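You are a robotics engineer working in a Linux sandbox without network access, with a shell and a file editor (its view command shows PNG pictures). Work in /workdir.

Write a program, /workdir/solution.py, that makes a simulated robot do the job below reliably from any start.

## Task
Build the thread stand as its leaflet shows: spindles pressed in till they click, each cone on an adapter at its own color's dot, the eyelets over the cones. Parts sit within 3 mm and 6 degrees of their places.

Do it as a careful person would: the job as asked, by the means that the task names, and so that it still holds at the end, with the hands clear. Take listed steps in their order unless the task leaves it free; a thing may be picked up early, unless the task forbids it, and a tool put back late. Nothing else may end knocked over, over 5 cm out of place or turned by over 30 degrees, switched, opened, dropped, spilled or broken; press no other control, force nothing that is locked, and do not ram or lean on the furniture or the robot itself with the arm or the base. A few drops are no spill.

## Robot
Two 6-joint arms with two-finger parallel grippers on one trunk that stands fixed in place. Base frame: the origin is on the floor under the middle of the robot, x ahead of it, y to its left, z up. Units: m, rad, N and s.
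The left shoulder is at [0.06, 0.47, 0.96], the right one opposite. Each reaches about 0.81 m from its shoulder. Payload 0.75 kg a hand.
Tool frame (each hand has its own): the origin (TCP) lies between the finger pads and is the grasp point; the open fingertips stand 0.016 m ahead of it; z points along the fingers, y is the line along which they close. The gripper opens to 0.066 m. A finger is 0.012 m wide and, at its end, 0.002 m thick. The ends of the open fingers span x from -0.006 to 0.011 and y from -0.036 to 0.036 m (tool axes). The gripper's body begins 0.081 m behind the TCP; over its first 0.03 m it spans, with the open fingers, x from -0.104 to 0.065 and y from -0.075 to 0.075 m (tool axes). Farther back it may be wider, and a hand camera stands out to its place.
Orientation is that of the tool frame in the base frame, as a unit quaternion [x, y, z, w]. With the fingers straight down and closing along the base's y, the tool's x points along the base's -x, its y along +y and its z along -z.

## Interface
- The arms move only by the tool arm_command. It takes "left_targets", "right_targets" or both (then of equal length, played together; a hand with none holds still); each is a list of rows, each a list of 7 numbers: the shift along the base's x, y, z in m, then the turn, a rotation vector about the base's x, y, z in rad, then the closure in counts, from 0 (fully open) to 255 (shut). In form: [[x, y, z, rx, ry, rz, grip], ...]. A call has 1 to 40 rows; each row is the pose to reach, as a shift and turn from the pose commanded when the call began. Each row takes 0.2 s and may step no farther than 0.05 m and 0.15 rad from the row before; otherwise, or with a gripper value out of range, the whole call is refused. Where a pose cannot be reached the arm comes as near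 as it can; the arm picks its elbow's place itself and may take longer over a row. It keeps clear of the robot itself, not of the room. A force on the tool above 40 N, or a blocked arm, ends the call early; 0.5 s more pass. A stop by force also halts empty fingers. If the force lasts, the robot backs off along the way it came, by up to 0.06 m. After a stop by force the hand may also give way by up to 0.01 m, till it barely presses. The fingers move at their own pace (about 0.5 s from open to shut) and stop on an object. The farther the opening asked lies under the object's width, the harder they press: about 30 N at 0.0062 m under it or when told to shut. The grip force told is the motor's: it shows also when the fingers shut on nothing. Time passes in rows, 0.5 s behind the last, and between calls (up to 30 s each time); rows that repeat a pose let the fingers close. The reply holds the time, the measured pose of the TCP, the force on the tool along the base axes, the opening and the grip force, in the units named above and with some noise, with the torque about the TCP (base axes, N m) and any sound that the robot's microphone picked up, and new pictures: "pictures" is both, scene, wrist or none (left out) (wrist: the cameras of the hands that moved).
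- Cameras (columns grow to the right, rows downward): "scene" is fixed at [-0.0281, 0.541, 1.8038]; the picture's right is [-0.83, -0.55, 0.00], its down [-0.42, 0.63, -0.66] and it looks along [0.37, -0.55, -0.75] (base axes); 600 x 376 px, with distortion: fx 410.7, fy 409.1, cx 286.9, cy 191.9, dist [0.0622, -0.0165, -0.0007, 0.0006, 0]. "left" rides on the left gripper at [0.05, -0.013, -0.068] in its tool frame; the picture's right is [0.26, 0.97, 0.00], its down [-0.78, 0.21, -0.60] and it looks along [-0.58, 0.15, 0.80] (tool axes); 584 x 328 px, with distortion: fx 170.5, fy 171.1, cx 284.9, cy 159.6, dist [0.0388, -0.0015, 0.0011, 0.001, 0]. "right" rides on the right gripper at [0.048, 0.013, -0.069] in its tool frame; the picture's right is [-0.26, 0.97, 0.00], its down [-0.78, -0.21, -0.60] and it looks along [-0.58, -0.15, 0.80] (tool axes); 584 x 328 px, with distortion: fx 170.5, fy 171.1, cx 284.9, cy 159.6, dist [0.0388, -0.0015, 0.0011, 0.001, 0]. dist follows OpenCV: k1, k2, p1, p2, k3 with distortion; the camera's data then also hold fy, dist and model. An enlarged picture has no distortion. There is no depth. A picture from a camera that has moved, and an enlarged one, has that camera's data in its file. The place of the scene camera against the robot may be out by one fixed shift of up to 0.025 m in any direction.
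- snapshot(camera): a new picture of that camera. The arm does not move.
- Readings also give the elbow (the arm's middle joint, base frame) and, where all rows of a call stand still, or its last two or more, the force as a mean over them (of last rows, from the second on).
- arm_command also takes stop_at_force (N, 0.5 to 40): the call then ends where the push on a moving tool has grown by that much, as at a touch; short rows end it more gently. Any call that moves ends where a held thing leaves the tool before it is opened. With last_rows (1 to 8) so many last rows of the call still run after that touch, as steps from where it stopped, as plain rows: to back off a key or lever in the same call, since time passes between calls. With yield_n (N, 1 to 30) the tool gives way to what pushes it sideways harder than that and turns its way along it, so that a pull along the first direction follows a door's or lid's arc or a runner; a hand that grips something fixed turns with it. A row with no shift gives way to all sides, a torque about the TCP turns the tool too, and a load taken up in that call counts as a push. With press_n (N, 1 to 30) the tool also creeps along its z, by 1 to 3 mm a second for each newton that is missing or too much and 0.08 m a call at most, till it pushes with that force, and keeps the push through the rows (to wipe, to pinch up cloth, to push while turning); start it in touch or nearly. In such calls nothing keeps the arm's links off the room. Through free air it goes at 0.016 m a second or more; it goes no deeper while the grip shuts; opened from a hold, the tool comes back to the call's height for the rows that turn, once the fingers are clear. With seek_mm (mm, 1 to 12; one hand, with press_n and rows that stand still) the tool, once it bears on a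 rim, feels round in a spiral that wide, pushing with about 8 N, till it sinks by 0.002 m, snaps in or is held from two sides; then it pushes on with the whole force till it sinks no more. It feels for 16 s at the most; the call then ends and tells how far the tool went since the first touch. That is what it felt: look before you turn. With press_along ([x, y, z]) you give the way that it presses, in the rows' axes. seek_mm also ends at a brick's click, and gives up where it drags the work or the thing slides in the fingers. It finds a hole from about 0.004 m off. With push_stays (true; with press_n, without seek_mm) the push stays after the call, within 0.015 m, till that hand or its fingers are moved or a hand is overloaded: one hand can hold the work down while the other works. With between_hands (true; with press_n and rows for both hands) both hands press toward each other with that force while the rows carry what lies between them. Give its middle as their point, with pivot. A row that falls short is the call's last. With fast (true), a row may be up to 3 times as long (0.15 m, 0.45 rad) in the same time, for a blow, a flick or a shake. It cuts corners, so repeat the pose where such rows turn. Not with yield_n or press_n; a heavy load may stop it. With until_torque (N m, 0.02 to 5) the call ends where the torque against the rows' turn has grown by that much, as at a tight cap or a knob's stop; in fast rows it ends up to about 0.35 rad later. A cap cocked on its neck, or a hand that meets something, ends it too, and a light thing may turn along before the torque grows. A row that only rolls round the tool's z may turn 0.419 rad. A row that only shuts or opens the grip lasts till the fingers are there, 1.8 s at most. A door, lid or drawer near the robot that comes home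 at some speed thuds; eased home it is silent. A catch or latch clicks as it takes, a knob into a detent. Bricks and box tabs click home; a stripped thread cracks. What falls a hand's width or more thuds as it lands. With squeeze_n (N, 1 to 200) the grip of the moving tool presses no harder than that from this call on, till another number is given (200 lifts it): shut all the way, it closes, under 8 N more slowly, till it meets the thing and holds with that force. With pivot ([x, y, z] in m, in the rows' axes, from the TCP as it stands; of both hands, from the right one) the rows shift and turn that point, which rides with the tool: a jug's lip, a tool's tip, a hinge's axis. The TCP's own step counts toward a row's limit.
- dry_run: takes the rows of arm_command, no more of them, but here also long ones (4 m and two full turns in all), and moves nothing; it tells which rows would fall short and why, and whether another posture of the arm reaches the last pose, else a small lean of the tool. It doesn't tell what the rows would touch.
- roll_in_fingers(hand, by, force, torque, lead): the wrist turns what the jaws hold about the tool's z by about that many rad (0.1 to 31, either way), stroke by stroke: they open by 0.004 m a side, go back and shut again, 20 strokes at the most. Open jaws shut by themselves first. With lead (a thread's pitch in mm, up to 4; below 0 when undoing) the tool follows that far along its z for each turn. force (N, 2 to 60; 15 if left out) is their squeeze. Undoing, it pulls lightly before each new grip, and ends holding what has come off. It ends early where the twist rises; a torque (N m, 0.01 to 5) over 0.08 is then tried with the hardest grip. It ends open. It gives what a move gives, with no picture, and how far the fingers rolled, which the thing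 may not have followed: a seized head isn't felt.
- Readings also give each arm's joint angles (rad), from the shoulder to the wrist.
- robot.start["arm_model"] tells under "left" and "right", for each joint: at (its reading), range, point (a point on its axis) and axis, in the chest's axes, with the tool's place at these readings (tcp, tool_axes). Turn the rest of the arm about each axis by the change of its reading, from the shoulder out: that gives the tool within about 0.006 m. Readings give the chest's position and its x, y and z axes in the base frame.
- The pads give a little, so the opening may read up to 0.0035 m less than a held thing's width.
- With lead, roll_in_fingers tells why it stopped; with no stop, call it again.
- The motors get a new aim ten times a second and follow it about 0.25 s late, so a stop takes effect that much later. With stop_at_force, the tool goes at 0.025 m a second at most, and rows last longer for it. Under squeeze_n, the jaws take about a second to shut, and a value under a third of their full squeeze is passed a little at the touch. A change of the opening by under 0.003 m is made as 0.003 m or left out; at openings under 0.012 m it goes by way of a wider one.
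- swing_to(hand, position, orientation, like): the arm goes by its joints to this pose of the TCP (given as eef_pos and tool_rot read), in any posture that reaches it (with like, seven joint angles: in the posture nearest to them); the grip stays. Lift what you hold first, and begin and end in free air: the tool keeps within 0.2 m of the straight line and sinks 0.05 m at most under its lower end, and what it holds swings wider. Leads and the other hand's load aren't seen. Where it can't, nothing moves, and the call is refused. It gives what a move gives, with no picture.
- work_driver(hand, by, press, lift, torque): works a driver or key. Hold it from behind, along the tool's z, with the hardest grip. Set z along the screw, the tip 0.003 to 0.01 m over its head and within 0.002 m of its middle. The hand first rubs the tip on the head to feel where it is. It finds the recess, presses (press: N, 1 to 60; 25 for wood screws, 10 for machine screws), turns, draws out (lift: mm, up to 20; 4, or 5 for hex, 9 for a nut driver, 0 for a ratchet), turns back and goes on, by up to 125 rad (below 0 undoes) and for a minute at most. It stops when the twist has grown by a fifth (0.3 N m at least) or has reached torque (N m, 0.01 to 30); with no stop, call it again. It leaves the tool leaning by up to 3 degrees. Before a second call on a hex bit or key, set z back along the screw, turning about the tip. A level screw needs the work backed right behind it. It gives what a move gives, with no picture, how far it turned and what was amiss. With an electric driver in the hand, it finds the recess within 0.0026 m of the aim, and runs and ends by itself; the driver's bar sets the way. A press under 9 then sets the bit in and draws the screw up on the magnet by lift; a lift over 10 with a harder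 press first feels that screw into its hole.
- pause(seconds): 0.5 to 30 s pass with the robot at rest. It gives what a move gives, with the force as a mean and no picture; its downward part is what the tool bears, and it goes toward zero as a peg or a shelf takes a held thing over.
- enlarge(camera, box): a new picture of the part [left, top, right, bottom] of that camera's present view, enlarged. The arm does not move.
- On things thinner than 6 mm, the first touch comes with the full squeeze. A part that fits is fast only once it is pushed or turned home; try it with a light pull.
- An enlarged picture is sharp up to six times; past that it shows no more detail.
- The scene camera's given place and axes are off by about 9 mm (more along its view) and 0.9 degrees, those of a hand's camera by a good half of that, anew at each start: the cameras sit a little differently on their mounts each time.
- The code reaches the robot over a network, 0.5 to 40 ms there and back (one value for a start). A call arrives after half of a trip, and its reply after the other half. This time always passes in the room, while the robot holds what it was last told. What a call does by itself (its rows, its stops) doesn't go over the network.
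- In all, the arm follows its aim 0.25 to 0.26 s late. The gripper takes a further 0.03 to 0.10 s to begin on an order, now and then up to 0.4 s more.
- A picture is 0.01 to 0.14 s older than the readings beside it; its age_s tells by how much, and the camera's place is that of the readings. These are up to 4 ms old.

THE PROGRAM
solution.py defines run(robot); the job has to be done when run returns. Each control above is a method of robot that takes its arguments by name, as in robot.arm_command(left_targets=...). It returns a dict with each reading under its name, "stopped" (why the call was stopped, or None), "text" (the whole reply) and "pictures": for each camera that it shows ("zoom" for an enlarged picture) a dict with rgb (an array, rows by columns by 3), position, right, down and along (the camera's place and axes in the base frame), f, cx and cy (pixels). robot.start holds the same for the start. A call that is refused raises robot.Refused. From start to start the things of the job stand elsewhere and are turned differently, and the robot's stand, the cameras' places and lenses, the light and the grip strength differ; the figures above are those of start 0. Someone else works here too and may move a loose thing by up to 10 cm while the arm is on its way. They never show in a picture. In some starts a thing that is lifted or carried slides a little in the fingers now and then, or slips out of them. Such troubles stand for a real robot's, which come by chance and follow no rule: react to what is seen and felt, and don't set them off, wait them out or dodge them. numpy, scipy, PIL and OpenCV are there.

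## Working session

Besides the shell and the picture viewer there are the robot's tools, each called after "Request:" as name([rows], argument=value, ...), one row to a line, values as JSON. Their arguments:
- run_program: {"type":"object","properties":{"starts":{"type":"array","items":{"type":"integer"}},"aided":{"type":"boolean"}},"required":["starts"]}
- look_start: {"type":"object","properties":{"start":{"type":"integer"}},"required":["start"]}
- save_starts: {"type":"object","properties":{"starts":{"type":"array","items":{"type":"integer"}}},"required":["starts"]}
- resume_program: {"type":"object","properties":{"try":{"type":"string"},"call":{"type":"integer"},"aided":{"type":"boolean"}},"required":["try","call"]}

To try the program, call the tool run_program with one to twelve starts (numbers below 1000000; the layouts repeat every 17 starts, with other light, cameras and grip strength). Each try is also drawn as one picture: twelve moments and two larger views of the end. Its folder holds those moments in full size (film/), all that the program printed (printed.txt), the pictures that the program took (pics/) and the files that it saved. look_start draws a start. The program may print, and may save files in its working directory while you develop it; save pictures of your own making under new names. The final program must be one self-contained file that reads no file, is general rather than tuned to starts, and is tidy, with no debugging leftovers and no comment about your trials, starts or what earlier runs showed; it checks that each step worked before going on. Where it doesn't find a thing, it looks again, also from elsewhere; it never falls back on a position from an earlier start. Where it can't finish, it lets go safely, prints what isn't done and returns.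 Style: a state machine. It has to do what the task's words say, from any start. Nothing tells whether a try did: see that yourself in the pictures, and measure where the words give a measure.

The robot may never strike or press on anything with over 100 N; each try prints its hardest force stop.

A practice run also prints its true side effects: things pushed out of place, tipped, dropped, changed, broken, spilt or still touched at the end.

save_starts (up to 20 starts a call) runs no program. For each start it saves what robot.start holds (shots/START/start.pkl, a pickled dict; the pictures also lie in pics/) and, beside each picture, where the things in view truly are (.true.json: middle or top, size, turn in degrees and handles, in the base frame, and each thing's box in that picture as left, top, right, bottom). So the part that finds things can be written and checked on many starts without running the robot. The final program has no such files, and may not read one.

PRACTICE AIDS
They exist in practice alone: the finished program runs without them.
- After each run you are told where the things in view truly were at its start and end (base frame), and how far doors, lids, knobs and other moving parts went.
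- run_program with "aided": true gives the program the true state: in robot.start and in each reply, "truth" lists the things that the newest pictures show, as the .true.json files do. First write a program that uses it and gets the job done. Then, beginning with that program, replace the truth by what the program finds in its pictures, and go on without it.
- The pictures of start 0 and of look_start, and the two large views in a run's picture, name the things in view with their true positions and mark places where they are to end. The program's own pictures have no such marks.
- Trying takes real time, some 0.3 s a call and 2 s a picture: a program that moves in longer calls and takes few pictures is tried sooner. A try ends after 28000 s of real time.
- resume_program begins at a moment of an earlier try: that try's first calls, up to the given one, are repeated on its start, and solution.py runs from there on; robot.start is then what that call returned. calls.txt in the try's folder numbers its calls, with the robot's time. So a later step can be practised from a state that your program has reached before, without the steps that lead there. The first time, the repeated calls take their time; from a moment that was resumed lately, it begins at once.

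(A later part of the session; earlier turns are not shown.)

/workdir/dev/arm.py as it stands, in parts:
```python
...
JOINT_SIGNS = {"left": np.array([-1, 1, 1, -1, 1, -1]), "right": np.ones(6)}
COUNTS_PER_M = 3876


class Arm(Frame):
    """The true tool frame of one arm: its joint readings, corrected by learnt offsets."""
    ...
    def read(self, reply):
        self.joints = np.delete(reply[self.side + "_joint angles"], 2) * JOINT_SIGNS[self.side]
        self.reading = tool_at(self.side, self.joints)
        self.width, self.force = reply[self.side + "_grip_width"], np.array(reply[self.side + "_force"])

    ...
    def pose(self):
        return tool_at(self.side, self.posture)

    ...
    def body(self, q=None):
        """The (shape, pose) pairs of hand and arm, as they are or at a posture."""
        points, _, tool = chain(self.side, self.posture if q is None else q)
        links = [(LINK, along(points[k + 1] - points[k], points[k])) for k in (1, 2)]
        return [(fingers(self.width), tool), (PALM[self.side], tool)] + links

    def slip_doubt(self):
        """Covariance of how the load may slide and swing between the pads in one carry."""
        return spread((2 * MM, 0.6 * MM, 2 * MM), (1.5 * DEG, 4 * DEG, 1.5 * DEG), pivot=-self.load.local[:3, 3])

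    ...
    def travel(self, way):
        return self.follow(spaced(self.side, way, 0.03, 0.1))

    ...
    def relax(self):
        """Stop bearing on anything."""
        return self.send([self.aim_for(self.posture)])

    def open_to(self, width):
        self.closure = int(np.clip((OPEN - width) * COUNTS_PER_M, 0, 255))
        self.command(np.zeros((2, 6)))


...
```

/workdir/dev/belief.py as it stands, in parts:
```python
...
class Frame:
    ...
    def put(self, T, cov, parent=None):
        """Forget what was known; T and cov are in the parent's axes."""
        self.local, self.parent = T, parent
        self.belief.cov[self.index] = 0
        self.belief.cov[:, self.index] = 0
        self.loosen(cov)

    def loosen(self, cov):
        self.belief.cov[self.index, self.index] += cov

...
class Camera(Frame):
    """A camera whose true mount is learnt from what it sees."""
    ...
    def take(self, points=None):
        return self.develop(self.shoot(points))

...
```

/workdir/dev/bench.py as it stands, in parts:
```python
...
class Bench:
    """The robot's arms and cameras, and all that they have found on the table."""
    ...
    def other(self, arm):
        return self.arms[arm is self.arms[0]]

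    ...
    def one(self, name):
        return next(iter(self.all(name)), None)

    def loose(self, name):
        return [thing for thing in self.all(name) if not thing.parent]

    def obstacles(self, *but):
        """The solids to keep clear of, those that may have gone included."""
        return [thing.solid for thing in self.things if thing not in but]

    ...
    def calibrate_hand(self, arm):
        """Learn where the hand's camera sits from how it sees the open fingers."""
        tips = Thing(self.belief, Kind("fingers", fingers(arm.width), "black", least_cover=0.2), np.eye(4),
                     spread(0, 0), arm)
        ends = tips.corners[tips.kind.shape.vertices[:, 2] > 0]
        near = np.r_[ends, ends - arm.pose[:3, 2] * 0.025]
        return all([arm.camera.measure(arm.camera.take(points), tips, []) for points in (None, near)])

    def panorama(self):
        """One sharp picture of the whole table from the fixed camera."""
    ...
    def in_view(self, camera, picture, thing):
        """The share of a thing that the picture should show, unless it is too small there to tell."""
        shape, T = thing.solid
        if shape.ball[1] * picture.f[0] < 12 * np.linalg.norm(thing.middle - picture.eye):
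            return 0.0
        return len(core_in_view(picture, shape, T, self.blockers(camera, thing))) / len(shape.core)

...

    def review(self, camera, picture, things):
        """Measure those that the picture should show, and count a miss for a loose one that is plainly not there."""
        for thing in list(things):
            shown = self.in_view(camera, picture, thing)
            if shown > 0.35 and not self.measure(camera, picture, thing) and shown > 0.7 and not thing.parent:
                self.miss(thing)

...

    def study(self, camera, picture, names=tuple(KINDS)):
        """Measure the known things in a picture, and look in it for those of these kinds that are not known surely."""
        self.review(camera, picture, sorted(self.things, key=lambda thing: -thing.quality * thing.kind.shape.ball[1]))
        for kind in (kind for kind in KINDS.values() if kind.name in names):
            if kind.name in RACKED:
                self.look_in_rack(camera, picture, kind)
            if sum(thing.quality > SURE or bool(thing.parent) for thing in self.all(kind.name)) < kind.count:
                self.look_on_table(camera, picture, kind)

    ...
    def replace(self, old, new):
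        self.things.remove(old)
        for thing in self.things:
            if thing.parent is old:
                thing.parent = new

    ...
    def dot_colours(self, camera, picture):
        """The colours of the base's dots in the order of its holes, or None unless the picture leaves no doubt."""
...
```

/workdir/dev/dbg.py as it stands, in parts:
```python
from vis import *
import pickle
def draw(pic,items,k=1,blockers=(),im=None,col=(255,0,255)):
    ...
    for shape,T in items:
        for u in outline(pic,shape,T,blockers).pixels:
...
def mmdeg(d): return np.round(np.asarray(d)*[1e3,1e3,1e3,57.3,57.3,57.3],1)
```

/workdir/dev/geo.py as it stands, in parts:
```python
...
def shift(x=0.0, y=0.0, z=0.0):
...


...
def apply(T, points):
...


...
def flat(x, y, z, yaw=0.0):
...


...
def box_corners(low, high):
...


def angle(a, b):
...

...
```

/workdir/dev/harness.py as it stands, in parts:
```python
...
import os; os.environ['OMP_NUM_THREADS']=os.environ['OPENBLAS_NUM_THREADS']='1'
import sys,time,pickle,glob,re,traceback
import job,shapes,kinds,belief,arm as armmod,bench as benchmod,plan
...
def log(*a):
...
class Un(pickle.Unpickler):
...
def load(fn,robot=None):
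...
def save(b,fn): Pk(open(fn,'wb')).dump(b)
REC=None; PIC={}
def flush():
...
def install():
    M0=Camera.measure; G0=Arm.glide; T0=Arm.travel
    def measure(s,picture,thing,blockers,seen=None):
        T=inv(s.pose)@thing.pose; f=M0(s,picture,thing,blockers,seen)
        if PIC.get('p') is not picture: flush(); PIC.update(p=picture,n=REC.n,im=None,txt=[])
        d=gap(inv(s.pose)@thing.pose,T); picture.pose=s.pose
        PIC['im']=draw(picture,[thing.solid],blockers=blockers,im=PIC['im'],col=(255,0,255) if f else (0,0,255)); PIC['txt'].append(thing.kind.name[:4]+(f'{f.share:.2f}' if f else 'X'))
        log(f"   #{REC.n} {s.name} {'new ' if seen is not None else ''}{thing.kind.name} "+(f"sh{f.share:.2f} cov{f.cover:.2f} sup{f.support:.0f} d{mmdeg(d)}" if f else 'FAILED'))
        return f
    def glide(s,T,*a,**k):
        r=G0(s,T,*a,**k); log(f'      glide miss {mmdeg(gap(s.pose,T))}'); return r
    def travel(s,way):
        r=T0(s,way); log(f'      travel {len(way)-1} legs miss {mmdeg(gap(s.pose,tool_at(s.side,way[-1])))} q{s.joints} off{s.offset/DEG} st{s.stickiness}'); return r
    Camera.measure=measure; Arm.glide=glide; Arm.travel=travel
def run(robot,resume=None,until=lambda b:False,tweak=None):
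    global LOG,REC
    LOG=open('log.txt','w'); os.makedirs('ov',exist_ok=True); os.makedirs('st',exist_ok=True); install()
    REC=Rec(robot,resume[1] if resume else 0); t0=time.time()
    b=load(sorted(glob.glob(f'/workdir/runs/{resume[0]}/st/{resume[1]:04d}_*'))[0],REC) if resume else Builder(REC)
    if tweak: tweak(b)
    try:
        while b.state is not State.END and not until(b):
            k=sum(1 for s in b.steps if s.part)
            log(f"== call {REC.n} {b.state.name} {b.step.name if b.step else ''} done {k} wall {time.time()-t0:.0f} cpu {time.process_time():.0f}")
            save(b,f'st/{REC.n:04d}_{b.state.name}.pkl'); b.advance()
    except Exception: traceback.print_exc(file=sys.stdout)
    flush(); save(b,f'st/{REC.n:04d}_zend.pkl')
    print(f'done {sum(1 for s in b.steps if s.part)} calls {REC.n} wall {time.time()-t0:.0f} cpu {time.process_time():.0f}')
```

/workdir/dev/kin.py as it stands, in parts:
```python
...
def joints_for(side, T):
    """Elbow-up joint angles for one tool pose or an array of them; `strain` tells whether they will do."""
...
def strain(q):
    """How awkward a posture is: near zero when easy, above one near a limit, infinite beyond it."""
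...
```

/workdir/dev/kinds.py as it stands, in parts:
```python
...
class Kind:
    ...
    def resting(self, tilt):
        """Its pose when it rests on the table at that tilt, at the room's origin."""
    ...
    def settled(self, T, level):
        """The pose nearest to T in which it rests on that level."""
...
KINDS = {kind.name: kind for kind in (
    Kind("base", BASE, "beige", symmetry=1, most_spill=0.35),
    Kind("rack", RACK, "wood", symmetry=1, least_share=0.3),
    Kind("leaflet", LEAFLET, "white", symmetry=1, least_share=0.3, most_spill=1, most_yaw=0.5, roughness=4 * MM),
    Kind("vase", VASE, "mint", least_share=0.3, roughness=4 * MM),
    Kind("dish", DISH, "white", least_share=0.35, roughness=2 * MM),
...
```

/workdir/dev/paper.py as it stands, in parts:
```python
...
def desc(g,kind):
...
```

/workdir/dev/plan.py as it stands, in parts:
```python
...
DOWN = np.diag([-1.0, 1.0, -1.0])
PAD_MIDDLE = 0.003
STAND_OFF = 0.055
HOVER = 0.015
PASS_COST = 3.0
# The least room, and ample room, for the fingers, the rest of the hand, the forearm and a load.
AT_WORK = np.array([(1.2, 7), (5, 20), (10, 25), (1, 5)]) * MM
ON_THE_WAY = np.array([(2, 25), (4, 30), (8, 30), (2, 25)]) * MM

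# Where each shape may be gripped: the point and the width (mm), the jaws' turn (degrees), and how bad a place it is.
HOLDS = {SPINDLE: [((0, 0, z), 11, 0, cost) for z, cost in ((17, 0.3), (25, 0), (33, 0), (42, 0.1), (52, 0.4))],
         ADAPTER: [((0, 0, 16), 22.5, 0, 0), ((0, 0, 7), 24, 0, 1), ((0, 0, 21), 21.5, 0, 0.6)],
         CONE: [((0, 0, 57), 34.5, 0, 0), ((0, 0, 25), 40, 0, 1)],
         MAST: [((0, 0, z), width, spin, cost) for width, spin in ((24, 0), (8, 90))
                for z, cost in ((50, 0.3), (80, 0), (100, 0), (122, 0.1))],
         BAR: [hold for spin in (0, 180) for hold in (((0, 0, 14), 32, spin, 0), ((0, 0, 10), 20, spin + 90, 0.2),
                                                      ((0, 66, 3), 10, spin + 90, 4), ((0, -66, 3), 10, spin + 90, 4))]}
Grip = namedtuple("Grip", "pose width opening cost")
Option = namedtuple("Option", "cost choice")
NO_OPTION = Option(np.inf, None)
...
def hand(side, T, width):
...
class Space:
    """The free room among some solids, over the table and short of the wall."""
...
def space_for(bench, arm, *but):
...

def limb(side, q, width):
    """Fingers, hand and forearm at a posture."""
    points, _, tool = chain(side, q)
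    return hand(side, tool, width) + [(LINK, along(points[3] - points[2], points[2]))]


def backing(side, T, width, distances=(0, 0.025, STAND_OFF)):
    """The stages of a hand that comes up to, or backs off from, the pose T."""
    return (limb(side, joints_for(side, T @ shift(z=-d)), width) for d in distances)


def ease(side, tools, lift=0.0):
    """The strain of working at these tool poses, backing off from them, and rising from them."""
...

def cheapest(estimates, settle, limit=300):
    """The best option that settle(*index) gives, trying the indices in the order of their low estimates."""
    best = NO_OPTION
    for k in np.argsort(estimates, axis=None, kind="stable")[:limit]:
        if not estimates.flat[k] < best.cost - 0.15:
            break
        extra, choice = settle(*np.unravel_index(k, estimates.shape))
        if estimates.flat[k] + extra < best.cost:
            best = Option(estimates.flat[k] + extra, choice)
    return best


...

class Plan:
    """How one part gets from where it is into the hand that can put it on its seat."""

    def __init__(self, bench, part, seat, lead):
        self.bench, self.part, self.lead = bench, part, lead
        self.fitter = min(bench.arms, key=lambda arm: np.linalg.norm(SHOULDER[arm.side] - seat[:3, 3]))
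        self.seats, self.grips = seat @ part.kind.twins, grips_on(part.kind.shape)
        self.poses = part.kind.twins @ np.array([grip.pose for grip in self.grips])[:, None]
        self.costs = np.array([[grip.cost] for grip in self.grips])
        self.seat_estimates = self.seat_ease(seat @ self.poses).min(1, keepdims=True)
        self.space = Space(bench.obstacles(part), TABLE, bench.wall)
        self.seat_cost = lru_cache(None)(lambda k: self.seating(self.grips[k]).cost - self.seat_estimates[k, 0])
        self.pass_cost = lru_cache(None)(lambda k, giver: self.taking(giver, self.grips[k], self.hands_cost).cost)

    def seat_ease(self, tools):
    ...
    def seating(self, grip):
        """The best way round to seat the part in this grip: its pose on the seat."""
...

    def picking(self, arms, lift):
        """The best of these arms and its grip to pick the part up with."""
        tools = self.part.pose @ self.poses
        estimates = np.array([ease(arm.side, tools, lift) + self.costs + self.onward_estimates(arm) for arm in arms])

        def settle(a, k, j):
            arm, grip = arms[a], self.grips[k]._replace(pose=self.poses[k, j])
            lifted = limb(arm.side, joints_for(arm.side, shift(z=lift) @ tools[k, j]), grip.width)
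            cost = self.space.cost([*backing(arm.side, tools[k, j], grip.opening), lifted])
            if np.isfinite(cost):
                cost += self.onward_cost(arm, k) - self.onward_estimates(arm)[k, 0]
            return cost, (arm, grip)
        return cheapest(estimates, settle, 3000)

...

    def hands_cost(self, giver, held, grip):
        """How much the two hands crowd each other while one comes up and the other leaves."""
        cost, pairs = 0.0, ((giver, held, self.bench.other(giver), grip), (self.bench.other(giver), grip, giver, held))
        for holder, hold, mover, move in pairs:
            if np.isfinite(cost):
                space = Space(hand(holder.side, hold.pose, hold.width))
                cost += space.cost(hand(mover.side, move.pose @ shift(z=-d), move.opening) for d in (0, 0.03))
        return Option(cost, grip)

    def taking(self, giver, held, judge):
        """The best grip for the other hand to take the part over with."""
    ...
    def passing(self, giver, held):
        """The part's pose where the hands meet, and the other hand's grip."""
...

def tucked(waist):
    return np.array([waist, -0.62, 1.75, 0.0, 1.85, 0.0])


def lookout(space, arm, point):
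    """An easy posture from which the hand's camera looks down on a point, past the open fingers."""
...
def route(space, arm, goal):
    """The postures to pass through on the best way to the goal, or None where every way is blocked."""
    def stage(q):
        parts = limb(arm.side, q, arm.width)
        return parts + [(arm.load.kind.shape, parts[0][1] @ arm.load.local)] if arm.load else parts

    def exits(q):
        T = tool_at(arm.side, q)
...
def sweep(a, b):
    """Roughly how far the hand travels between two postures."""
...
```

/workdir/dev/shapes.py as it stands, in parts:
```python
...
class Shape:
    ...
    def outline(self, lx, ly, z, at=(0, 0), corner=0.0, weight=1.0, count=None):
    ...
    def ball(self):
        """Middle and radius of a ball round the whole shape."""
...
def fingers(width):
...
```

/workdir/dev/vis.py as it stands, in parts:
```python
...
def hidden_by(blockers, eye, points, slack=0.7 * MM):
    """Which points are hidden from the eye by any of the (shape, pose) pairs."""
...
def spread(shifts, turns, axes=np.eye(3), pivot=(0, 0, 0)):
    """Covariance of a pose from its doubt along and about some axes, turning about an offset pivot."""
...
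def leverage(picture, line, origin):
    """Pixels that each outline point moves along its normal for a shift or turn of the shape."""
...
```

View /workdir/v/a.png

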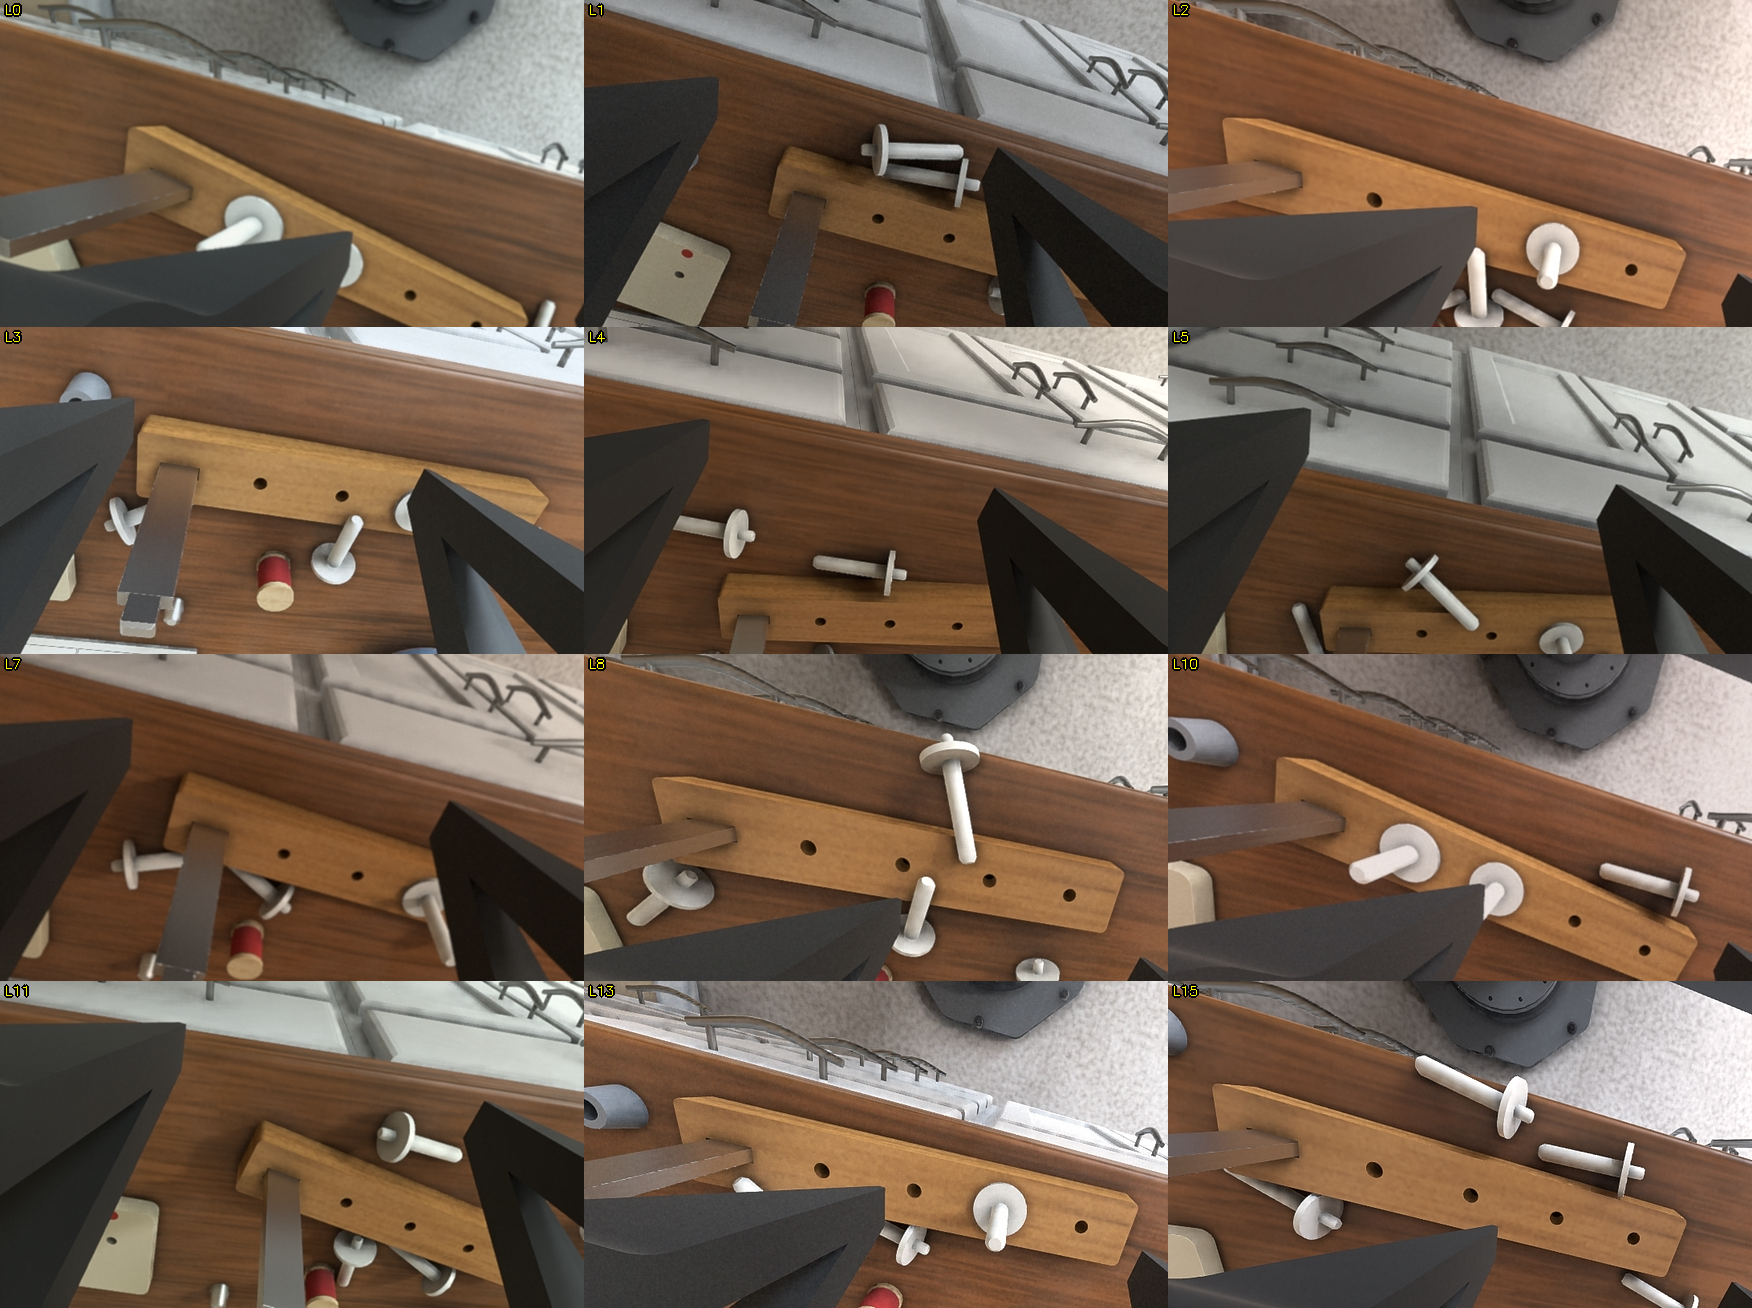

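```bash
cd /workdir/dev; python - <<'E'
s=open('plan.py').read()
a=s.index('# Where each shape may be gripped'); b=s.index('Grip = namedtuple')
s=s[:a]+'''# Where each shape may be gripped: the point and the width (mm), the jaws' turn (degrees), and how bad a place it is.
HOLDS = {SPINDLE: [((0, 0, z), 11, 0 * EZ, cost) for z, cost in ((17, 0.2), (25, 0), (33, 0.15), (42, 0.5), (52, 0.9))]
         + [((-16, 0, 2), 4, 90 * EX, 1)],
         ADAPTER: [((0, 0, 16), 22.5, 0 * EZ, 0), ((0, 0, 7), 24, 0 * EZ, 1), ((0, 0, 21), 21.5, 0 * EZ, 0.6)],
         CONE: [((0, 0, 57), 34.5, 0 * EZ, 0), ((0, 0, 25), 40, 0 * EZ, 1)],
         MAST: [((0, 0, z), width, spin * EZ, cost) for width, spin in ((24, 0), (8, 90))
                for z, cost in ((50, 0.3), (80, 0), (100, 0), (122, 0.1))],
         BAR: [(point, width, (spin + half) * EZ, cost) for half in (0, 180) for point, width, spin, cost in
               (((0, 0, 14), 32, 0, 0), ((0, 0, 10), 20, 90, 0.2), ((0, 66, 3), 10, 90, 4), ((0, -66, 3), 10, 90, 4))]}
'''+s[b:]
a=s.index('def cheapest'); b=s.index('class Plan')
s=s[:a]+'''def cheapest(estimates, settle, limit=300, best=NO_OPTION):
    """The best option that settle(*index) gives, trying the indices in the order of their low estimates."""
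    for k in np.argsort(estimates, axis=None, kind="stable")[:limit]:
        if not estimates.flat[k] < best.cost - 0.15:
            break
        extra, choice = settle(*np.unravel_index(k, estimates.shape))
        if estimates.flat[k] + extra < best.cost:
            best = Option(estimates.flat[k] + extra, choice)
    return best


@lru_cache(maxsize=None)
def grips_on(shape, camera):
    """The tool poses in a shape's frame, leaning either way, in which the open hand has room round it."""
    grips, itself = [], Space([(shape, np.eye(4))])
    for point, width, spin, cost in HOLDS[shape]:
        for lean in np.arange(-165, 180, 15) * DEG:
            R = rot(spin * DEG) @ rot(-EY * lean) @ DOWN
            for depth, play, extra in ((4, 7, 0), (9, 7, 0.4), (9, 4, 1.2), (12, 5, 2.0)):
                T = pose(R, np.array(point) * MM) @ shift(-PAD_MIDDLE, 0, -depth * MM)
                opening = (width + 2 * play) * MM
                crowding = itself.crowding(hand("right", T, opening), AT_WORK * (1, 0.55))
                if crowding < 1:
                    unseen = 2.5 * blur(camera, shape, T, width * MM) / MM
                    grips.append(Grip(T, width * MM, opening, cost + extra + 2 * crowding ** 2 + unseen))
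    return grips


def blur(camera, shape, T, width):
    """How unsure the hand's camera leaves the sideways place of the foot of a shape that is gripped at T."""
    camera.view.pose = T @ camera.told_mount
    line = outline(camera.view, shape, np.eye(4), [(fingers(width), T)])
    J = leverage(camera.view, line, np.zeros(3))
    doubt = np.linalg.inv(J.T @ (J * line.weights[:, None]) + np.linalg.inv(spread(2 * MM, 4 * DEG)))
    return np.sqrt(doubt[0, 0] + doubt[1, 1])


'''+s[b:]
s=s.replace('''    """How one part gets from where it is into the hand that can put it on its seat."""
''','''    """How one part gets from where it is into the hand that can put it on its seat."""

    # What handing over from each grip costs beyond the best case; it is much the same for any seat.
    pass_costs = {}
''')
s=s.replace("grips_on(part.kind.shape)\n","grips_on(part.kind.shape, self.fitter.camera)\n")
s=s.replace('''        self.pass_cost = lru_cache(None)(lambda k, giver: self.taking(giver, self.grips[k], self.hands_cost).cost)
''','')
s=s.replace('''        self.space = Space(bench.obstacles(part)''','''        self.least = (self.seat_estimates + self.costs).min()
        self.space = Space(bench.obstacles(part)''')
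a=s.index('    def picking'); b=s.index('    def hands_cost')
s=s[:a]+'''    def picking(self, best):
        """The part, an arm and a grip to pick it up with, if that beats the best option so far."""
        tools, arms = self.part.pose @ self.poses, self.bench.arms
        estimates = np.array([ease(arm.side, tools, LIFT) + self.costs + self.onward_estimates(arm) for arm in arms])

        def settle(a, k, j):
            arm, grip = arms[a], self.grips[k]._replace(pose=self.poses[k, j])
            lifted = limb(arm.side, joints_for(arm.side, shift(z=LIFT) @ tools[k, j]), grip.width)
            cost = self.space.cost([*backing(arm.side, tools[k, j], grip.opening), lifted])
            if np.isfinite(cost):
                cost += self.onward_cost(arm, k) - self.onward_estimates(arm)[k, 0]
            return cost, (self.part, arm, grip)
        return cheapest(estimates, settle, 6000, best)

    def onward_estimates(self, arm):
        """Low estimates of what is still to do once the arm holds the part, for each grip."""
        if arm is self.fitter:
            return np.minimum(self.seat_estimates, 2 * PASS_COST + self.least + 2)
        return np.full_like(self.costs, PASS_COST + self.least)

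    def onward_cost(self, arm, k):
        if arm is self.fitter:
            direct = self.seat_estimates[k, 0] + self.seat_cost(k) if np.isfinite(self.seat_estimates[k, 0]) else np.inf
            return min(direct, 2 * PASS_COST + self.least + 6)
        key = arm, self.part.kind, k
        if key not in self.pass_costs:
            self.pass_costs[key] = max(self.taking(arm, self.grips[k], self.hands_cost).cost - self.least, 0)
        return PASS_COST + self.least + self.pass_costs[key]

'''+s[b:]
s=s.replace("HOVER = 0.015\n","HOVER = 0.015\nLIFT = 0.04\n")
s=s.replace('''def backing(side''','''def laden(arm, q):
    """Fingers, hand, forearm and load, if any, at a posture."""
    parts = limb(arm.side, q, arm.width)
    return parts + [(arm.load.kind.shape, parts[0][1] @ arm.load.local)] if arm.load else parts


def backing(side''')
s=s.replace('''    def stage(q):
        parts = limb(arm.side, q, arm.width)
        return parts + [(arm.load.kind.shape, parts[0][1] @ arm.load.local)] if arm.load else parts

''','').replace("stage(q)","laden(arm, q)")
s=s.replace('''def tucked(waist)''','''def free_place(bench, arm):
    """A pose in which the arm can lay its load on the table, well clear of everything."""
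    rng, kind, space = np.random.default_rng(0), arm.load.kind, space_for(bench, arm)
    spots = rng.uniform((bench.front + 0.07, bench.wall + 0.15, 0, -np.pi), (bench.front + 0.3, 0.45, 0, np.pi), (8000, 4))
    places = np.array([flat(*spot) for spot in spots]) @ kind.resting(kind.tilts[0]) @ rng.choice(kind.twins, len(spots))
    tools, beside = places @ inv(arm.load.local), Space(space.solids)

    def settle(k):
        room = beside.room(kind.shape, places[k], 0.06)
        if room < 0.015 or apply(places[k], kind.shape.vertices)[:, 0].min() < bench.front + 0.03:
            return NO_OPTION
        return space.cost(backing(arm.side, tools[k], arm.grip.opening)) + 40 * (0.06 - room), places[k]
    return cheapest(ease(arm.side, tools, LIFT) + 1.5 * (1 + tools[:, 2, 2]), settle, 1500).choice


def tucked(waist)''')
open('plan.py','w').write(s)

s=open('bench.py').read()
s=s.replace('''    def review(self''','''    def track(self, camera, picture, thing, doubts):
        """Measure a thing; while that fails, allow for more and more that it has shifted."""
        found = self.measure(camera, picture, thing)
        for doubt in doubts:
            if not found:
                thing.loosen(doubt)
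                found = self.measure(camera, picture, thing)
        return found

    def review(self''')
s=s.replace('''    def study(self, camera, picture, names=tuple(KINDS)):
        """Measure the known things in a picture, and look in it for those of these kinds that are not known surely."""
        self.review(camera, picture, sorted(self.things, key=lambda thing: -thing.quality * thing.kind.shape.ball[1]))
        for kind in (kind for kind in KINDS.values() if kind.name in names):
''','''    def study(self, camera, picture):
        self.review(camera, picture, sorted(self.things, key=lambda thing: -thing.quality * thing.kind.shape.ball[1]))
        self.look_for(camera, picture, KINDS.values())

    def look_for(self, camera, picture, kinds):
        """Look in a picture for those things of these kinds that are not known surely."""
        for kind in kinds:
''')
s=s.replace('''    def obstacles(self''','''    def mislaid(self):
        """The kinds of the things that are no longer where they were."""
        return [kind for kind in KINDS.values() if any(thing.kind is kind and thing.misses for thing in self.things)]

    def obstacles(self''')
open('bench.py','w').write(s)
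E
cat > job.py <<'E'
from plan import *
from enum import Enum, auto

# ---------------------------------------------------------------- the job

MOST_SETBACKS = 9
MOST_PECKS = 8
SEAT_TOLERANCE = np.array([2.5 * MM, 5 * DEG])
LOOKOUTS = {"left": (0.25, 0.05), "right": (-0.48, -0.3, -0.14)}


class State(Enum):
    CALIBRATE = auto()
    SURVEY = auto()
    NEXT_STEP = auto()
    PICK = auto()
    HAND_OVER = auto()
    LINE_UP = auto()
    PRESS_HOME = auto()
    CHECK_SEAT = auto()
    RECOVER = auto()
    SET_DOWN = auto()
    FINISH = auto()
    END = auto()


class Setback(Exception):
    """A move did not do what it was meant to."""


@dataclass(eq=False)
class Step:
    """One part to fit: on which earlier step's part, where on it, how far it slides on, and with what pushes (N)."""
    name: str
    host: "Step"
    seat: np.ndarray
    lead: float
    pushes: tuple
    part: Thing = None

    @property
    def clicks(self):
        return self.name == "spindle"


def leaflet_steps(colours):
    spindles = [Step("spindle", None, shift(*hole), PEG, (10, 15, 20, 24, 28, 31)) for hole in HOLES]
    adapters = [Step("adapter", spindle, shift(z=FLANGE), SPINDLE_TOP - FLANGE, (4, 8, 12)) for spindle in spindles]
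    cones = [Step(colour + " cone", spindle, shift(z=FLANGE), SPINDLE_TOP - FLANGE, (4, 8))
             for colour, spindle in zip(colours, spindles)]
    mast = Step("mast", None, shift(*SOCKET_MOUTH) @ shift(z=-0.02), 0.02, (6, 12, 18, 24))
    bar = Step("bar", mast, shift(z=MAST_SHOULDER), MAST_TOP - MAST_SHOULDER, (5, 10, 16, 22))
    return spindles + adapters + cones + [mast, bar]


class Builder:
    """The state machine; each state is the method of that name, and returns the next state."""

    def __init__(self, robot):
        self.bench, self.state, self.setbacks = Bench(robot), State.CALIBRATE, 0
        self.steps, self.step, self.part, self.twist = [], None, None, np.eye(4)

    def advance(self):
        try:
            self.state = getattr(self, self.state.name.lower())()
        except Setback as setback:
            print(f"{self.state.name.lower()}: {setback}")
            self.setbacks += 1
            self.state = State.RECOVER if self.setbacks < MOST_SETBACKS + 4 else State.END

    # ---- states

    def calibrate(self):
        for arm in self.bench.arms:
            self.bench.calibrate_hand(arm)
            arm.travel([arm.posture, self.rest_posture(arm)])
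        return State.SURVEY

    def survey(self):
        bench = self.bench
        for camera, picture in self.views():
            bench.study(camera, picture)
            if bench.one("base") and not self.steps:
                colours = bench.dot_colours(camera, picture)
                self.steps = leaflet_steps(colours) if colours else []
        if not (bench.one("base") and self.steps):
            raise Setback("the base and its dots are not to be seen")
        return self.onward()

    def next_step(self):
        self.step = next((step for step in self.steps if not step.part), None)
        self.part, self.setbacks = None, 0
        return State.PICK if self.step else State.FINISH

    def pick(self):
        option = NO_OPTION
        for part in self.bench.loose(self.step.name):
            option = self.plan(part).picking(option)
        if not option.choice:
            raise Setback(f"no {self.step.name} is within sight and reach")
        self.part, arm, grip = option.choice
        self.park(self.bench.other(arm))
        self.take_hold(arm, grip)
        self.glide(arm, shift(z=LIFT) @ arm.pose)
        self.check_hold(arm)
        return self.onward()

    def hand_over(self):
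        giver, taker = self.holder, self.bench.other(self.holder)
        option = self.plan(self.part).passing(giver, giver.grip)
        if not option.choice:
            raise Setback(f"the {self.step.name} cannot be handed over")
        meeting, grip = option.choice
        self.park(taker)
        self.go(giver, meeting @ giver.grip.pose)
        self.check_hold(giver)
        self.take_hold(taker, grip)
        self.let_go(giver)
        self.park(giver)
        self.check_hold(taker)
        return self.onward()

    def line_up(self):
        """Bring the part over its seat, and dab it down from just above until it goes on."""
        bench, arm, lead = self.bench, self.holder, self.step.lead
        self.twist = inv(self.target) @ self.plan(self.part).seating(arm.grip).choice
        self.go(arm, self.tool_over_seat(lead + HOVER))
        self.check_hold(arm)
        bench.review(arm.camera, arm.camera.take(), [bench.one("base")])
        if not bench.one("base"):
            raise Setback("the base is not where it was")
        self.sight(bench.overview)
        self.sight(arm.camera)
        arm.clicked = False
        for _ in range(MOST_PECKS):
            for leeway in (0.7 * MM, 0.9 * MM, 1.2 * MM):
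                self.glide(arm, self.tool_over_seat(lead + 3.5 * MM), 0.004)
                self.sight(arm.camera)
                if np.linalg.norm(self.mouth_miss) < leeway:
                    break
            self.glide(arm, self.tool_over_seat(lead - 7 * MM), 0.003, free=False)
            if arm.clicked or self.sight(arm.camera) and self.height < lead - 2.5 * MM:
                return State.PRESS_HOME
            arm.relax()
            self.glide(arm, shift(z=8 * MM) @ arm.pose, 0.004)
        raise Setback(f"the {self.step.name} does not go on")

    def press_home(self):
        arm, step = self.fitter, self.step
        if not arm.load:
            self.take_hold(arm, arm.grip)
            self.check_hold(arm)
        self.glide(arm, self.tool_over_seat(0.0), 0.006, free=False)
        for force in step.pushes:
            if arm.clicked or not arm.push(joints_for(arm.side, self.tool_over_seat(max(self.height, 0))),
                                           self.target[:3, 3], -EZ * force):
                break
            if not step.clicks and self.sight(arm.camera) and self.height < MM:
                break
        arm.relax()
        self.leave_on_seat()
        self.let_go(arm)
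        return State.CHECK_SEAT

    def check_seat(self):
        bench, arm, part, step = self.bench, self.fitter, self.part, self.step
        if not (self.sight(arm.camera) or self.sight(bench.overview)
                or self.look_from_above(arm, part.middle) and self.sight(arm.camera)):
            self.give_up_for_lost()
            raise Setback(f"the {step.name} is not on its seat")
        miss = np.linalg.norm(gap(part.local, step.seat @ self.twist).reshape(2, 3), axis=1)
        if (miss > SEAT_TOLERANCE).any() or step.clicks and not arm.clicked and self.height > 0.6 * MM:
            raise Setback(f"the {step.name} is not home")
        step.part = part
        return State.NEXT_STEP

    def recover(self):
        bench = self.bench
        if self.holder and self.holder.width < EMPTY:
            self.holder.load = None
            if bench.one("base") and np.linalg.norm(self.mouth_miss) < 8 * MM:
                self.leave_on_seat()
                self.come_clear(self.fitter)
                return State.CHECK_SEAT
            self.give_up_for_lost()
        for arm in sorted(bench.arms, key=lambda arm: arm is self.holder):
            self.come_clear(arm)
        if self.setbacks >= MOST_SETBACKS:
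            return State.SET_DOWN if self.holder else State.FINISH
        if self.holder:
            bench.study(bench.overview, bench.panorama())
            fit_to_go_on = self.setbacks % 2 and bench.one("base") and self.sight_load(self.holder)
            return self.onward() if fit_to_go_on else State.SET_DOWN
        return State.SURVEY if self.setbacks > 1 or not self.step or bench.mislaid() else self.onward()

    def set_down(self):
        arm, part = self.holder, self.part
        self.park(self.bench.other(arm))
        place = free_place(self.bench, arm)
        if place is None:
            raise Setback(f"there is no room to lay the {part.kind.name} down")
        self.go(arm, shift(z=LIFT) @ place @ inv(part.local))
        self.sight_load(arm)
        self.glide(arm, shift(z=-MM) @ place @ inv(part.local), 0.006, free=False)
        part.put(place, part.kind.doubt(place, 5 * MM))
        self.let_go(arm)
        return State.SURVEY if self.setbacks < MOST_SETBACKS else State.FINISH

    def finish(self):
        for arm in self.bench.arms:
            self.park(arm)
        return State.END

    # ---- where the part is, and where it is to go

    @property
    def holder(self):
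        return next((arm for arm in self.bench.arms if arm.load), None)

    @property
    def host(self):
        return self.step.host.part if self.step.host else self.bench.one("base")

    @property
    def target(self):
        return self.host.pose @ self.step.seat

    @property
    def fitter(self):
        return nearest_arm(self.bench, self.target)

    @property
    def height(self):
        return (inv(self.target) @ self.part.pose)[2, 3]

    @property
    def mouth_miss(self):
        """How far sideways the end that goes on first is off its line."""
        tip = EZ * -PEG if self.step.clicks else np.zeros(3)
        return apply(inv(self.target) @ self.part.pose, tip)[:2]

    def tool_over_seat(self, height):
        return self.target @ self.twist @ shift(z=height) @ inv(self.part.local)

    def plan(self, part):
        return Plan(self.bench, part, self.target, self.step.lead)

    def onward(self):
        """The state that takes the job on from where the part is now."""
        if not self.step:
            return State.NEXT_STEP
        if not (self.part and self.part.parent):
            return State.PICK
        if not self.holder:
            return State.PRESS_HOME
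        seatable = self.holder is self.fitter and self.plan(self.part).seating(self.holder.grip).choice is not None
        return State.LINE_UP if seatable else State.HAND_OVER

    def leave_on_seat(self):
        """Once it is let go, the part stays as high as it is or slides down."""
        half = np.clip(self.height, 0, self.step.lead) / 2
        doubt = spread((0.4 * MM, 0.4 * MM, half + 2 * MM), 2 * DEG)
        self.part.put(self.step.seat @ self.twist @ shift(z=half), doubt, self.host)
        self.bench.one("base").loosen(spread((0.5 * MM, 0.5 * MM, 0), (0, 0, 0.3 * DEG)))

    def give_up_for_lost(self):
        place = self.part.kind.settled(self.part.pose, TABLE)
        self.part.put(place, self.part.kind.doubt(place, 8 * MM))
        self.bench.miss(self.part)

    # ---- moves

    def go(self, arm, goal):
        """Travel to a tool pose or a posture, round whatever is in the way."""
        goal = joints_for(arm.side, goal) if goal.ndim == 2 else goal
        way = route(space_for(self.bench, arm), arm, goal) if np.isfinite(strain(goal)) else None
        if way is None:
            raise Setback(f"there is no free way for the {arm.side} hand")
        if not arm.travel(way):
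            raise Setback(f"the {arm.side} hand was stopped on its way")

    def glide(self, arm, goal, step=0.012, free=True):
        if not arm.glide(goal, step, free):
            raise Setback(f"the {arm.side} hand was stopped")

    def rest_posture(self, arm):
        """The tucked posture that hides least of the table from the fixed camera."""
        table = np.array([(x, y, TABLE) for x in np.arange(0.3, 0.7, 0.04) for y in np.arange(-0.68, 0.42, 0.04)])
        postures = [tucked(waist) for waist in ((0.9, 0.6, 1.2, 1.5) if arm.side == "left" else (0.0, 0.3, 0.6))]
        eye = self.bench.overview.pose[:3, 3]
        return min(postures, key=lambda q: hidden_by(arm.body(q), eye, table, 0.02).sum())

    def park(self, arm):
        rest = self.rest_posture(arm)
        if sweep(arm.posture, rest) > 0.05:
            self.go(arm, rest)

    def come_clear(self, arm):
        """Lift the load off whatever it is close to, or draw the empty hand back from it."""
        if not arm.load and arm.closure == SHUT and arm.width > EMPTY:
            arm.open_to(arm.width + 0.012)
        for _ in range(4):
            goal = shift(z=0.025) @ arm.pose if arm.load else arm.pose @ shift(z=-0.025)
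            crowded = space_for(self.bench, arm).crowding(laden(arm, arm.posture), ON_THE_WAY) > 0.5
            if crowded and np.isfinite(strain(joints_for(arm.side, goal))):
                arm.glide(goal, free=False)

    def take_hold(self, arm, grip):
        bench, part, camera = self.bench, self.part, arm.camera
        self.go(arm, part.pose @ grip.pose @ shift(z=-STAND_OFF))
        arm.open_to(grip.opening)
        picture = camera.take()
        bench.review(camera, picture, [thing for thing in bench.things if thing is not part and thing.kind.roughness < MM])
        if not bench.track(camera, picture, part, [] if part.parent else [part.kind.doubt(part.pose, 6 * MM)]):
            if not part.parent:
                bench.miss(part)
                bench.look_for(camera, picture, bench.mislaid())
            raise Setback(f"the {part.kind.name} is not where it was")
        bench.look_for(camera, picture, bench.mislaid())
        space = space_for(bench, arm, part)
        if any(space.crowding(parts, AT_WORK * (0, 1)) >= 1 for parts in backing(arm.side, part.pose @ grip.pose, grip.opening)):
            raise Setback(f"there is no room to grip the {part.kind.name}")
        self.glide(arm, part.pose @ grip.pose @ shift(z=-0.024))
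        if not bench.measure(camera, camera.take(part.corners), part):
            raise Setback(f"the {part.kind.name} is not where it was")
        for _ in range(3):
            self.glide(arm, part.pose @ grip.pose, 0.006)
            if np.linalg.norm(gap(arm.pose, part.pose @ grip.pose)[:3]) < 2 * MM:
                break
        held = inv(arm.pose) @ part.pose
        arm.open_to(0)
        if not max(grip.width - 4.5 * MM, EMPTY) < arm.width < grip.width + 2 * MM:
            raise Setback(f"the fingers closed to {arm.width / MM:.1f} mm")
        held[:3, 3] -= EY * apply(held @ grip.pose, (PAD_MIDDLE, 0, 0.006))[1]
        part.put(held, spread(0, 0), arm)
        arm.load, arm.grip = part, grip
        part.loosen(arm.slip_doubt())

    def let_go(self, arm):
        arm.load = None
        arm.open_to(arm.grip.opening)
        self.glide(arm, arm.pose @ shift(z=-STAND_OFF))

    # ---- looks

    def views(self):
        """Pictures of the whole table from the fixed camera, then of its parts from the hands; elsewhere each time."""
        bench = self.bench
        for arm in bench.arms:
            self.park(arm)
        yield bench.overview, bench.panorama()
        stray = rot(EZ * 2.4 * self.setbacks) @ EX * 0.06 * bool(self.setbacks)
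        for arm in bench.arms:
            arm.open_to(OPEN)
            for y in LOOKOUTS[arm.side]:
                point = np.array([bench.front + 0.15, y, TABLE]) + stray
                if self.look_from_above(arm, point):
                    yield arm.camera, arm.camera.take(box_corners(point - (0.14, 0.17, 0), point + (0.14, 0.17, 0)))
            self.park(arm)

    def look_from_above(self, arm, point):
        posture = lookout(space_for(self.bench, arm), arm, point)
        if posture is not None:
            self.go(arm, posture)
        return posture is not None

    def sight_load(self, arm):
        """Measure how the load sits between the fingers."""
        part, camera, slip = arm.load, arm.camera, arm.slip_doubt()
        found = (self.bench.track(camera, camera.take(part.corners), part, [4 * slip])
                 or self.bench.track(camera, camera.take(), part, [16 * slip, 64 * slip]))
        arm.grip = arm.grip._replace(pose=inv(part.local))
        return found

    def check_hold(self, arm):
        if arm.width < EMPTY or not self.sight_load(arm):
            raise Setback(f"the {self.part.kind.name} is not in the hand as it was")

    def sight(self, camera):
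        """Measure the part and what it goes on in one picture; tells whether the part was seen."""
        bench, mouth = self.bench, apply(self.target, EZ * self.step.lead)
        picture = camera.take(np.r_[self.part.corners, box_corners(mouth - (0.04, 0.05, 0), mouth + (0.04, 0.05, 0))])
        for thing in dict.fromkeys((bench.one("base"), self.host)):
            if bench.in_view(camera, picture, thing) > 0.1:
                bench.measure(camera, picture, thing)
        slips = [4 * self.holder.slip_doubt()] if self.holder and camera.arm else []
        return bench.in_view(camera, picture, self.part) > 0.1 and bench.track(camera, picture, self.part, slips)


def run(robot):
    builder = Builder(robot)
    while builder.state is not State.END:
        builder.advance()
    undone = [step.name for step in builder.steps if not step.part] if builder.steps else ["everything"]
    print("not fitted: " + ", ".join(undone) if undone else "the thread stand is built")
E
python - <<'E'
s=open('/workdir/dev/plan.py').read()
s=s.replace("self.fitter = min(bench.arms, key=lambda arm: np.linalg.norm(SHOULDER[arm.side] - seat[:3, 3]))","self.fitter = nearest_arm(bench, seat)")
s=s.replace("def limb(side",'''def nearest_arm(bench, T):
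    return min(bench.arms, key=lambda arm: np.linalg.norm(SHOULDER[arm.side] - T[:3, 3]))


def limb(side''')
open('/workdir/dev/plan.py','w').write(s)
s=open('/workdir/dev/arm.py').read()
s=s.replace("COUNTS_PER_M = 3876\n","COUNTS_PER_M, SHUT, EMPTY = 3876, 255, 0.4 * MM\n").replace("COUNTS_PER_M, 0, 255)","COUNTS_PER_M, 0, SHUT)")
open('/workdir/dev/arm.py','w').write(s)
s=open('/workdir/dev/harness.py').read()
s=s.replace("    Camera.measure=measure;","""    S0=Builder.sight; P0=Arm.push; H0=Builder.take_hold
    def sight(s,camera):
        r=S0(s,camera); log(f'      sight {camera.name} h{s.height/MM:.1f} miss{s.mouth_miss/MM} tilt{mmdeg(gap(s.part.pose,s.target@s.twist))[3:]}'); return r
    def push(s,q,point,force):
        z=s.pose[2,3]; r=P0(s,q,point,force); log(f'      push {-force[2]} sank {(z-s.pose[2,3])/MM:.1f} click {s.clicked}'); return r
    def take_hold(s,arm,g):
        log(f'      GRIP {arm.side} {desc(g)} at {s.part.middle} tilt {angle(s.part.pose[:3,2],EZ)/DEG:.0f}'); return H0(s,arm,g)
    Builder.sight=sight; Arm.push=push; Builder.take_hold=take_hold
    job.print=lambda *a:(print(f'#{REC.n}',*a),log('!!',*a))
    Camera.measure=measure;""")
s=s.replace("REC=None; PIC={}",'''def desc(g):
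    pt=apply(g.pose,(PAD_MIDDLE,0,.006))
    return f"h{pt[2]*1e3:.0f} w{g.width*1e3:.0f}/{g.opening*1e3:.0f} l{np.sign(-g.pose[2,0]+1e-9)*angle(g.pose[:3,2],-EZ)/DEG:.0f} c{g.cost:.1f}"
REC=None; PIC={}''')
s=s.replace("    flush(); save(b,f'st/{REC.n:04d}_zend.pkl')","    flush(); save(b,f'st/{REC.n:04d}_zend.pkl'); pickle.dump(REC.truth,open('truth.pkl','wb'))")
s=s.replace("cpu {time.process_time():.0f}')","cpu {time.process_time():.0f} rss {resource.getrusage(0).ru_maxrss//1024}')").replace("import sys,time,","import resource,sys,time,")
open('/workdir/dev/harness.py','w').write(s)
E
cat > ../solution.py <<'E'
import sys; sys.path.insert(0,'/workdir/dev')
import harness,pickle
from harness import *
def run(robot):
    S0=Bench.study; pics=[]
    def study(s,camera,picture):
        S0(s,camera,picture)
    H=Camera.shoot
    def shoot(s,points=None):
        d=H(s,points); pics.append((s.name,d,harness.REC.truth)); return d
    Camera.shoot=shoot
    harness.run(robot,until=lambda b:b.state is State.NEXT_STEP or b.setbacks>1)
    pickle.dump(pics,open('shots.pkl','wb'))
E
python -c "import harness"; grep -n "w[0-9.]* " ../runs/018_start16/log.txt | grep -B0 "2 rows g255" | cut -c1-90 | head -20
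```

```text
60:#26 r 2 rows g255  F[ -5.5 -12.3   0. ] w9.6  
--
104:#50 r 2 rows g255  F[-2.7 -3.5  0.7] w9.4  
--
128:#64 r 2 rows g255  F[-0.7 -1.   1.2] w9.3  
--
136:#68 r 2 rows g255  F[-5.3 -5.8 -0.5] w9.6  
--
165:#86 l 2 rows g255  F[-3.7  4.6  1.2] w9.4  
--
170:#89 l 32 rows g255  F[-3.8  6.6 -2.8] w9.4  
--
186:#97 r 2 rows g255  F[-5.2 -6.1  0.1] w9.4  
--
233:#123 l 2 rows g255  F[-1.4 -1.3  4.7] w9.4  
--
251:#134 r 2 rows g255  F[-2.6 -4.2 -0.5] w9.6  
--
259:#139 r 22 rows g255  F[0.6 0.8 1.7] w9.6  
--
```

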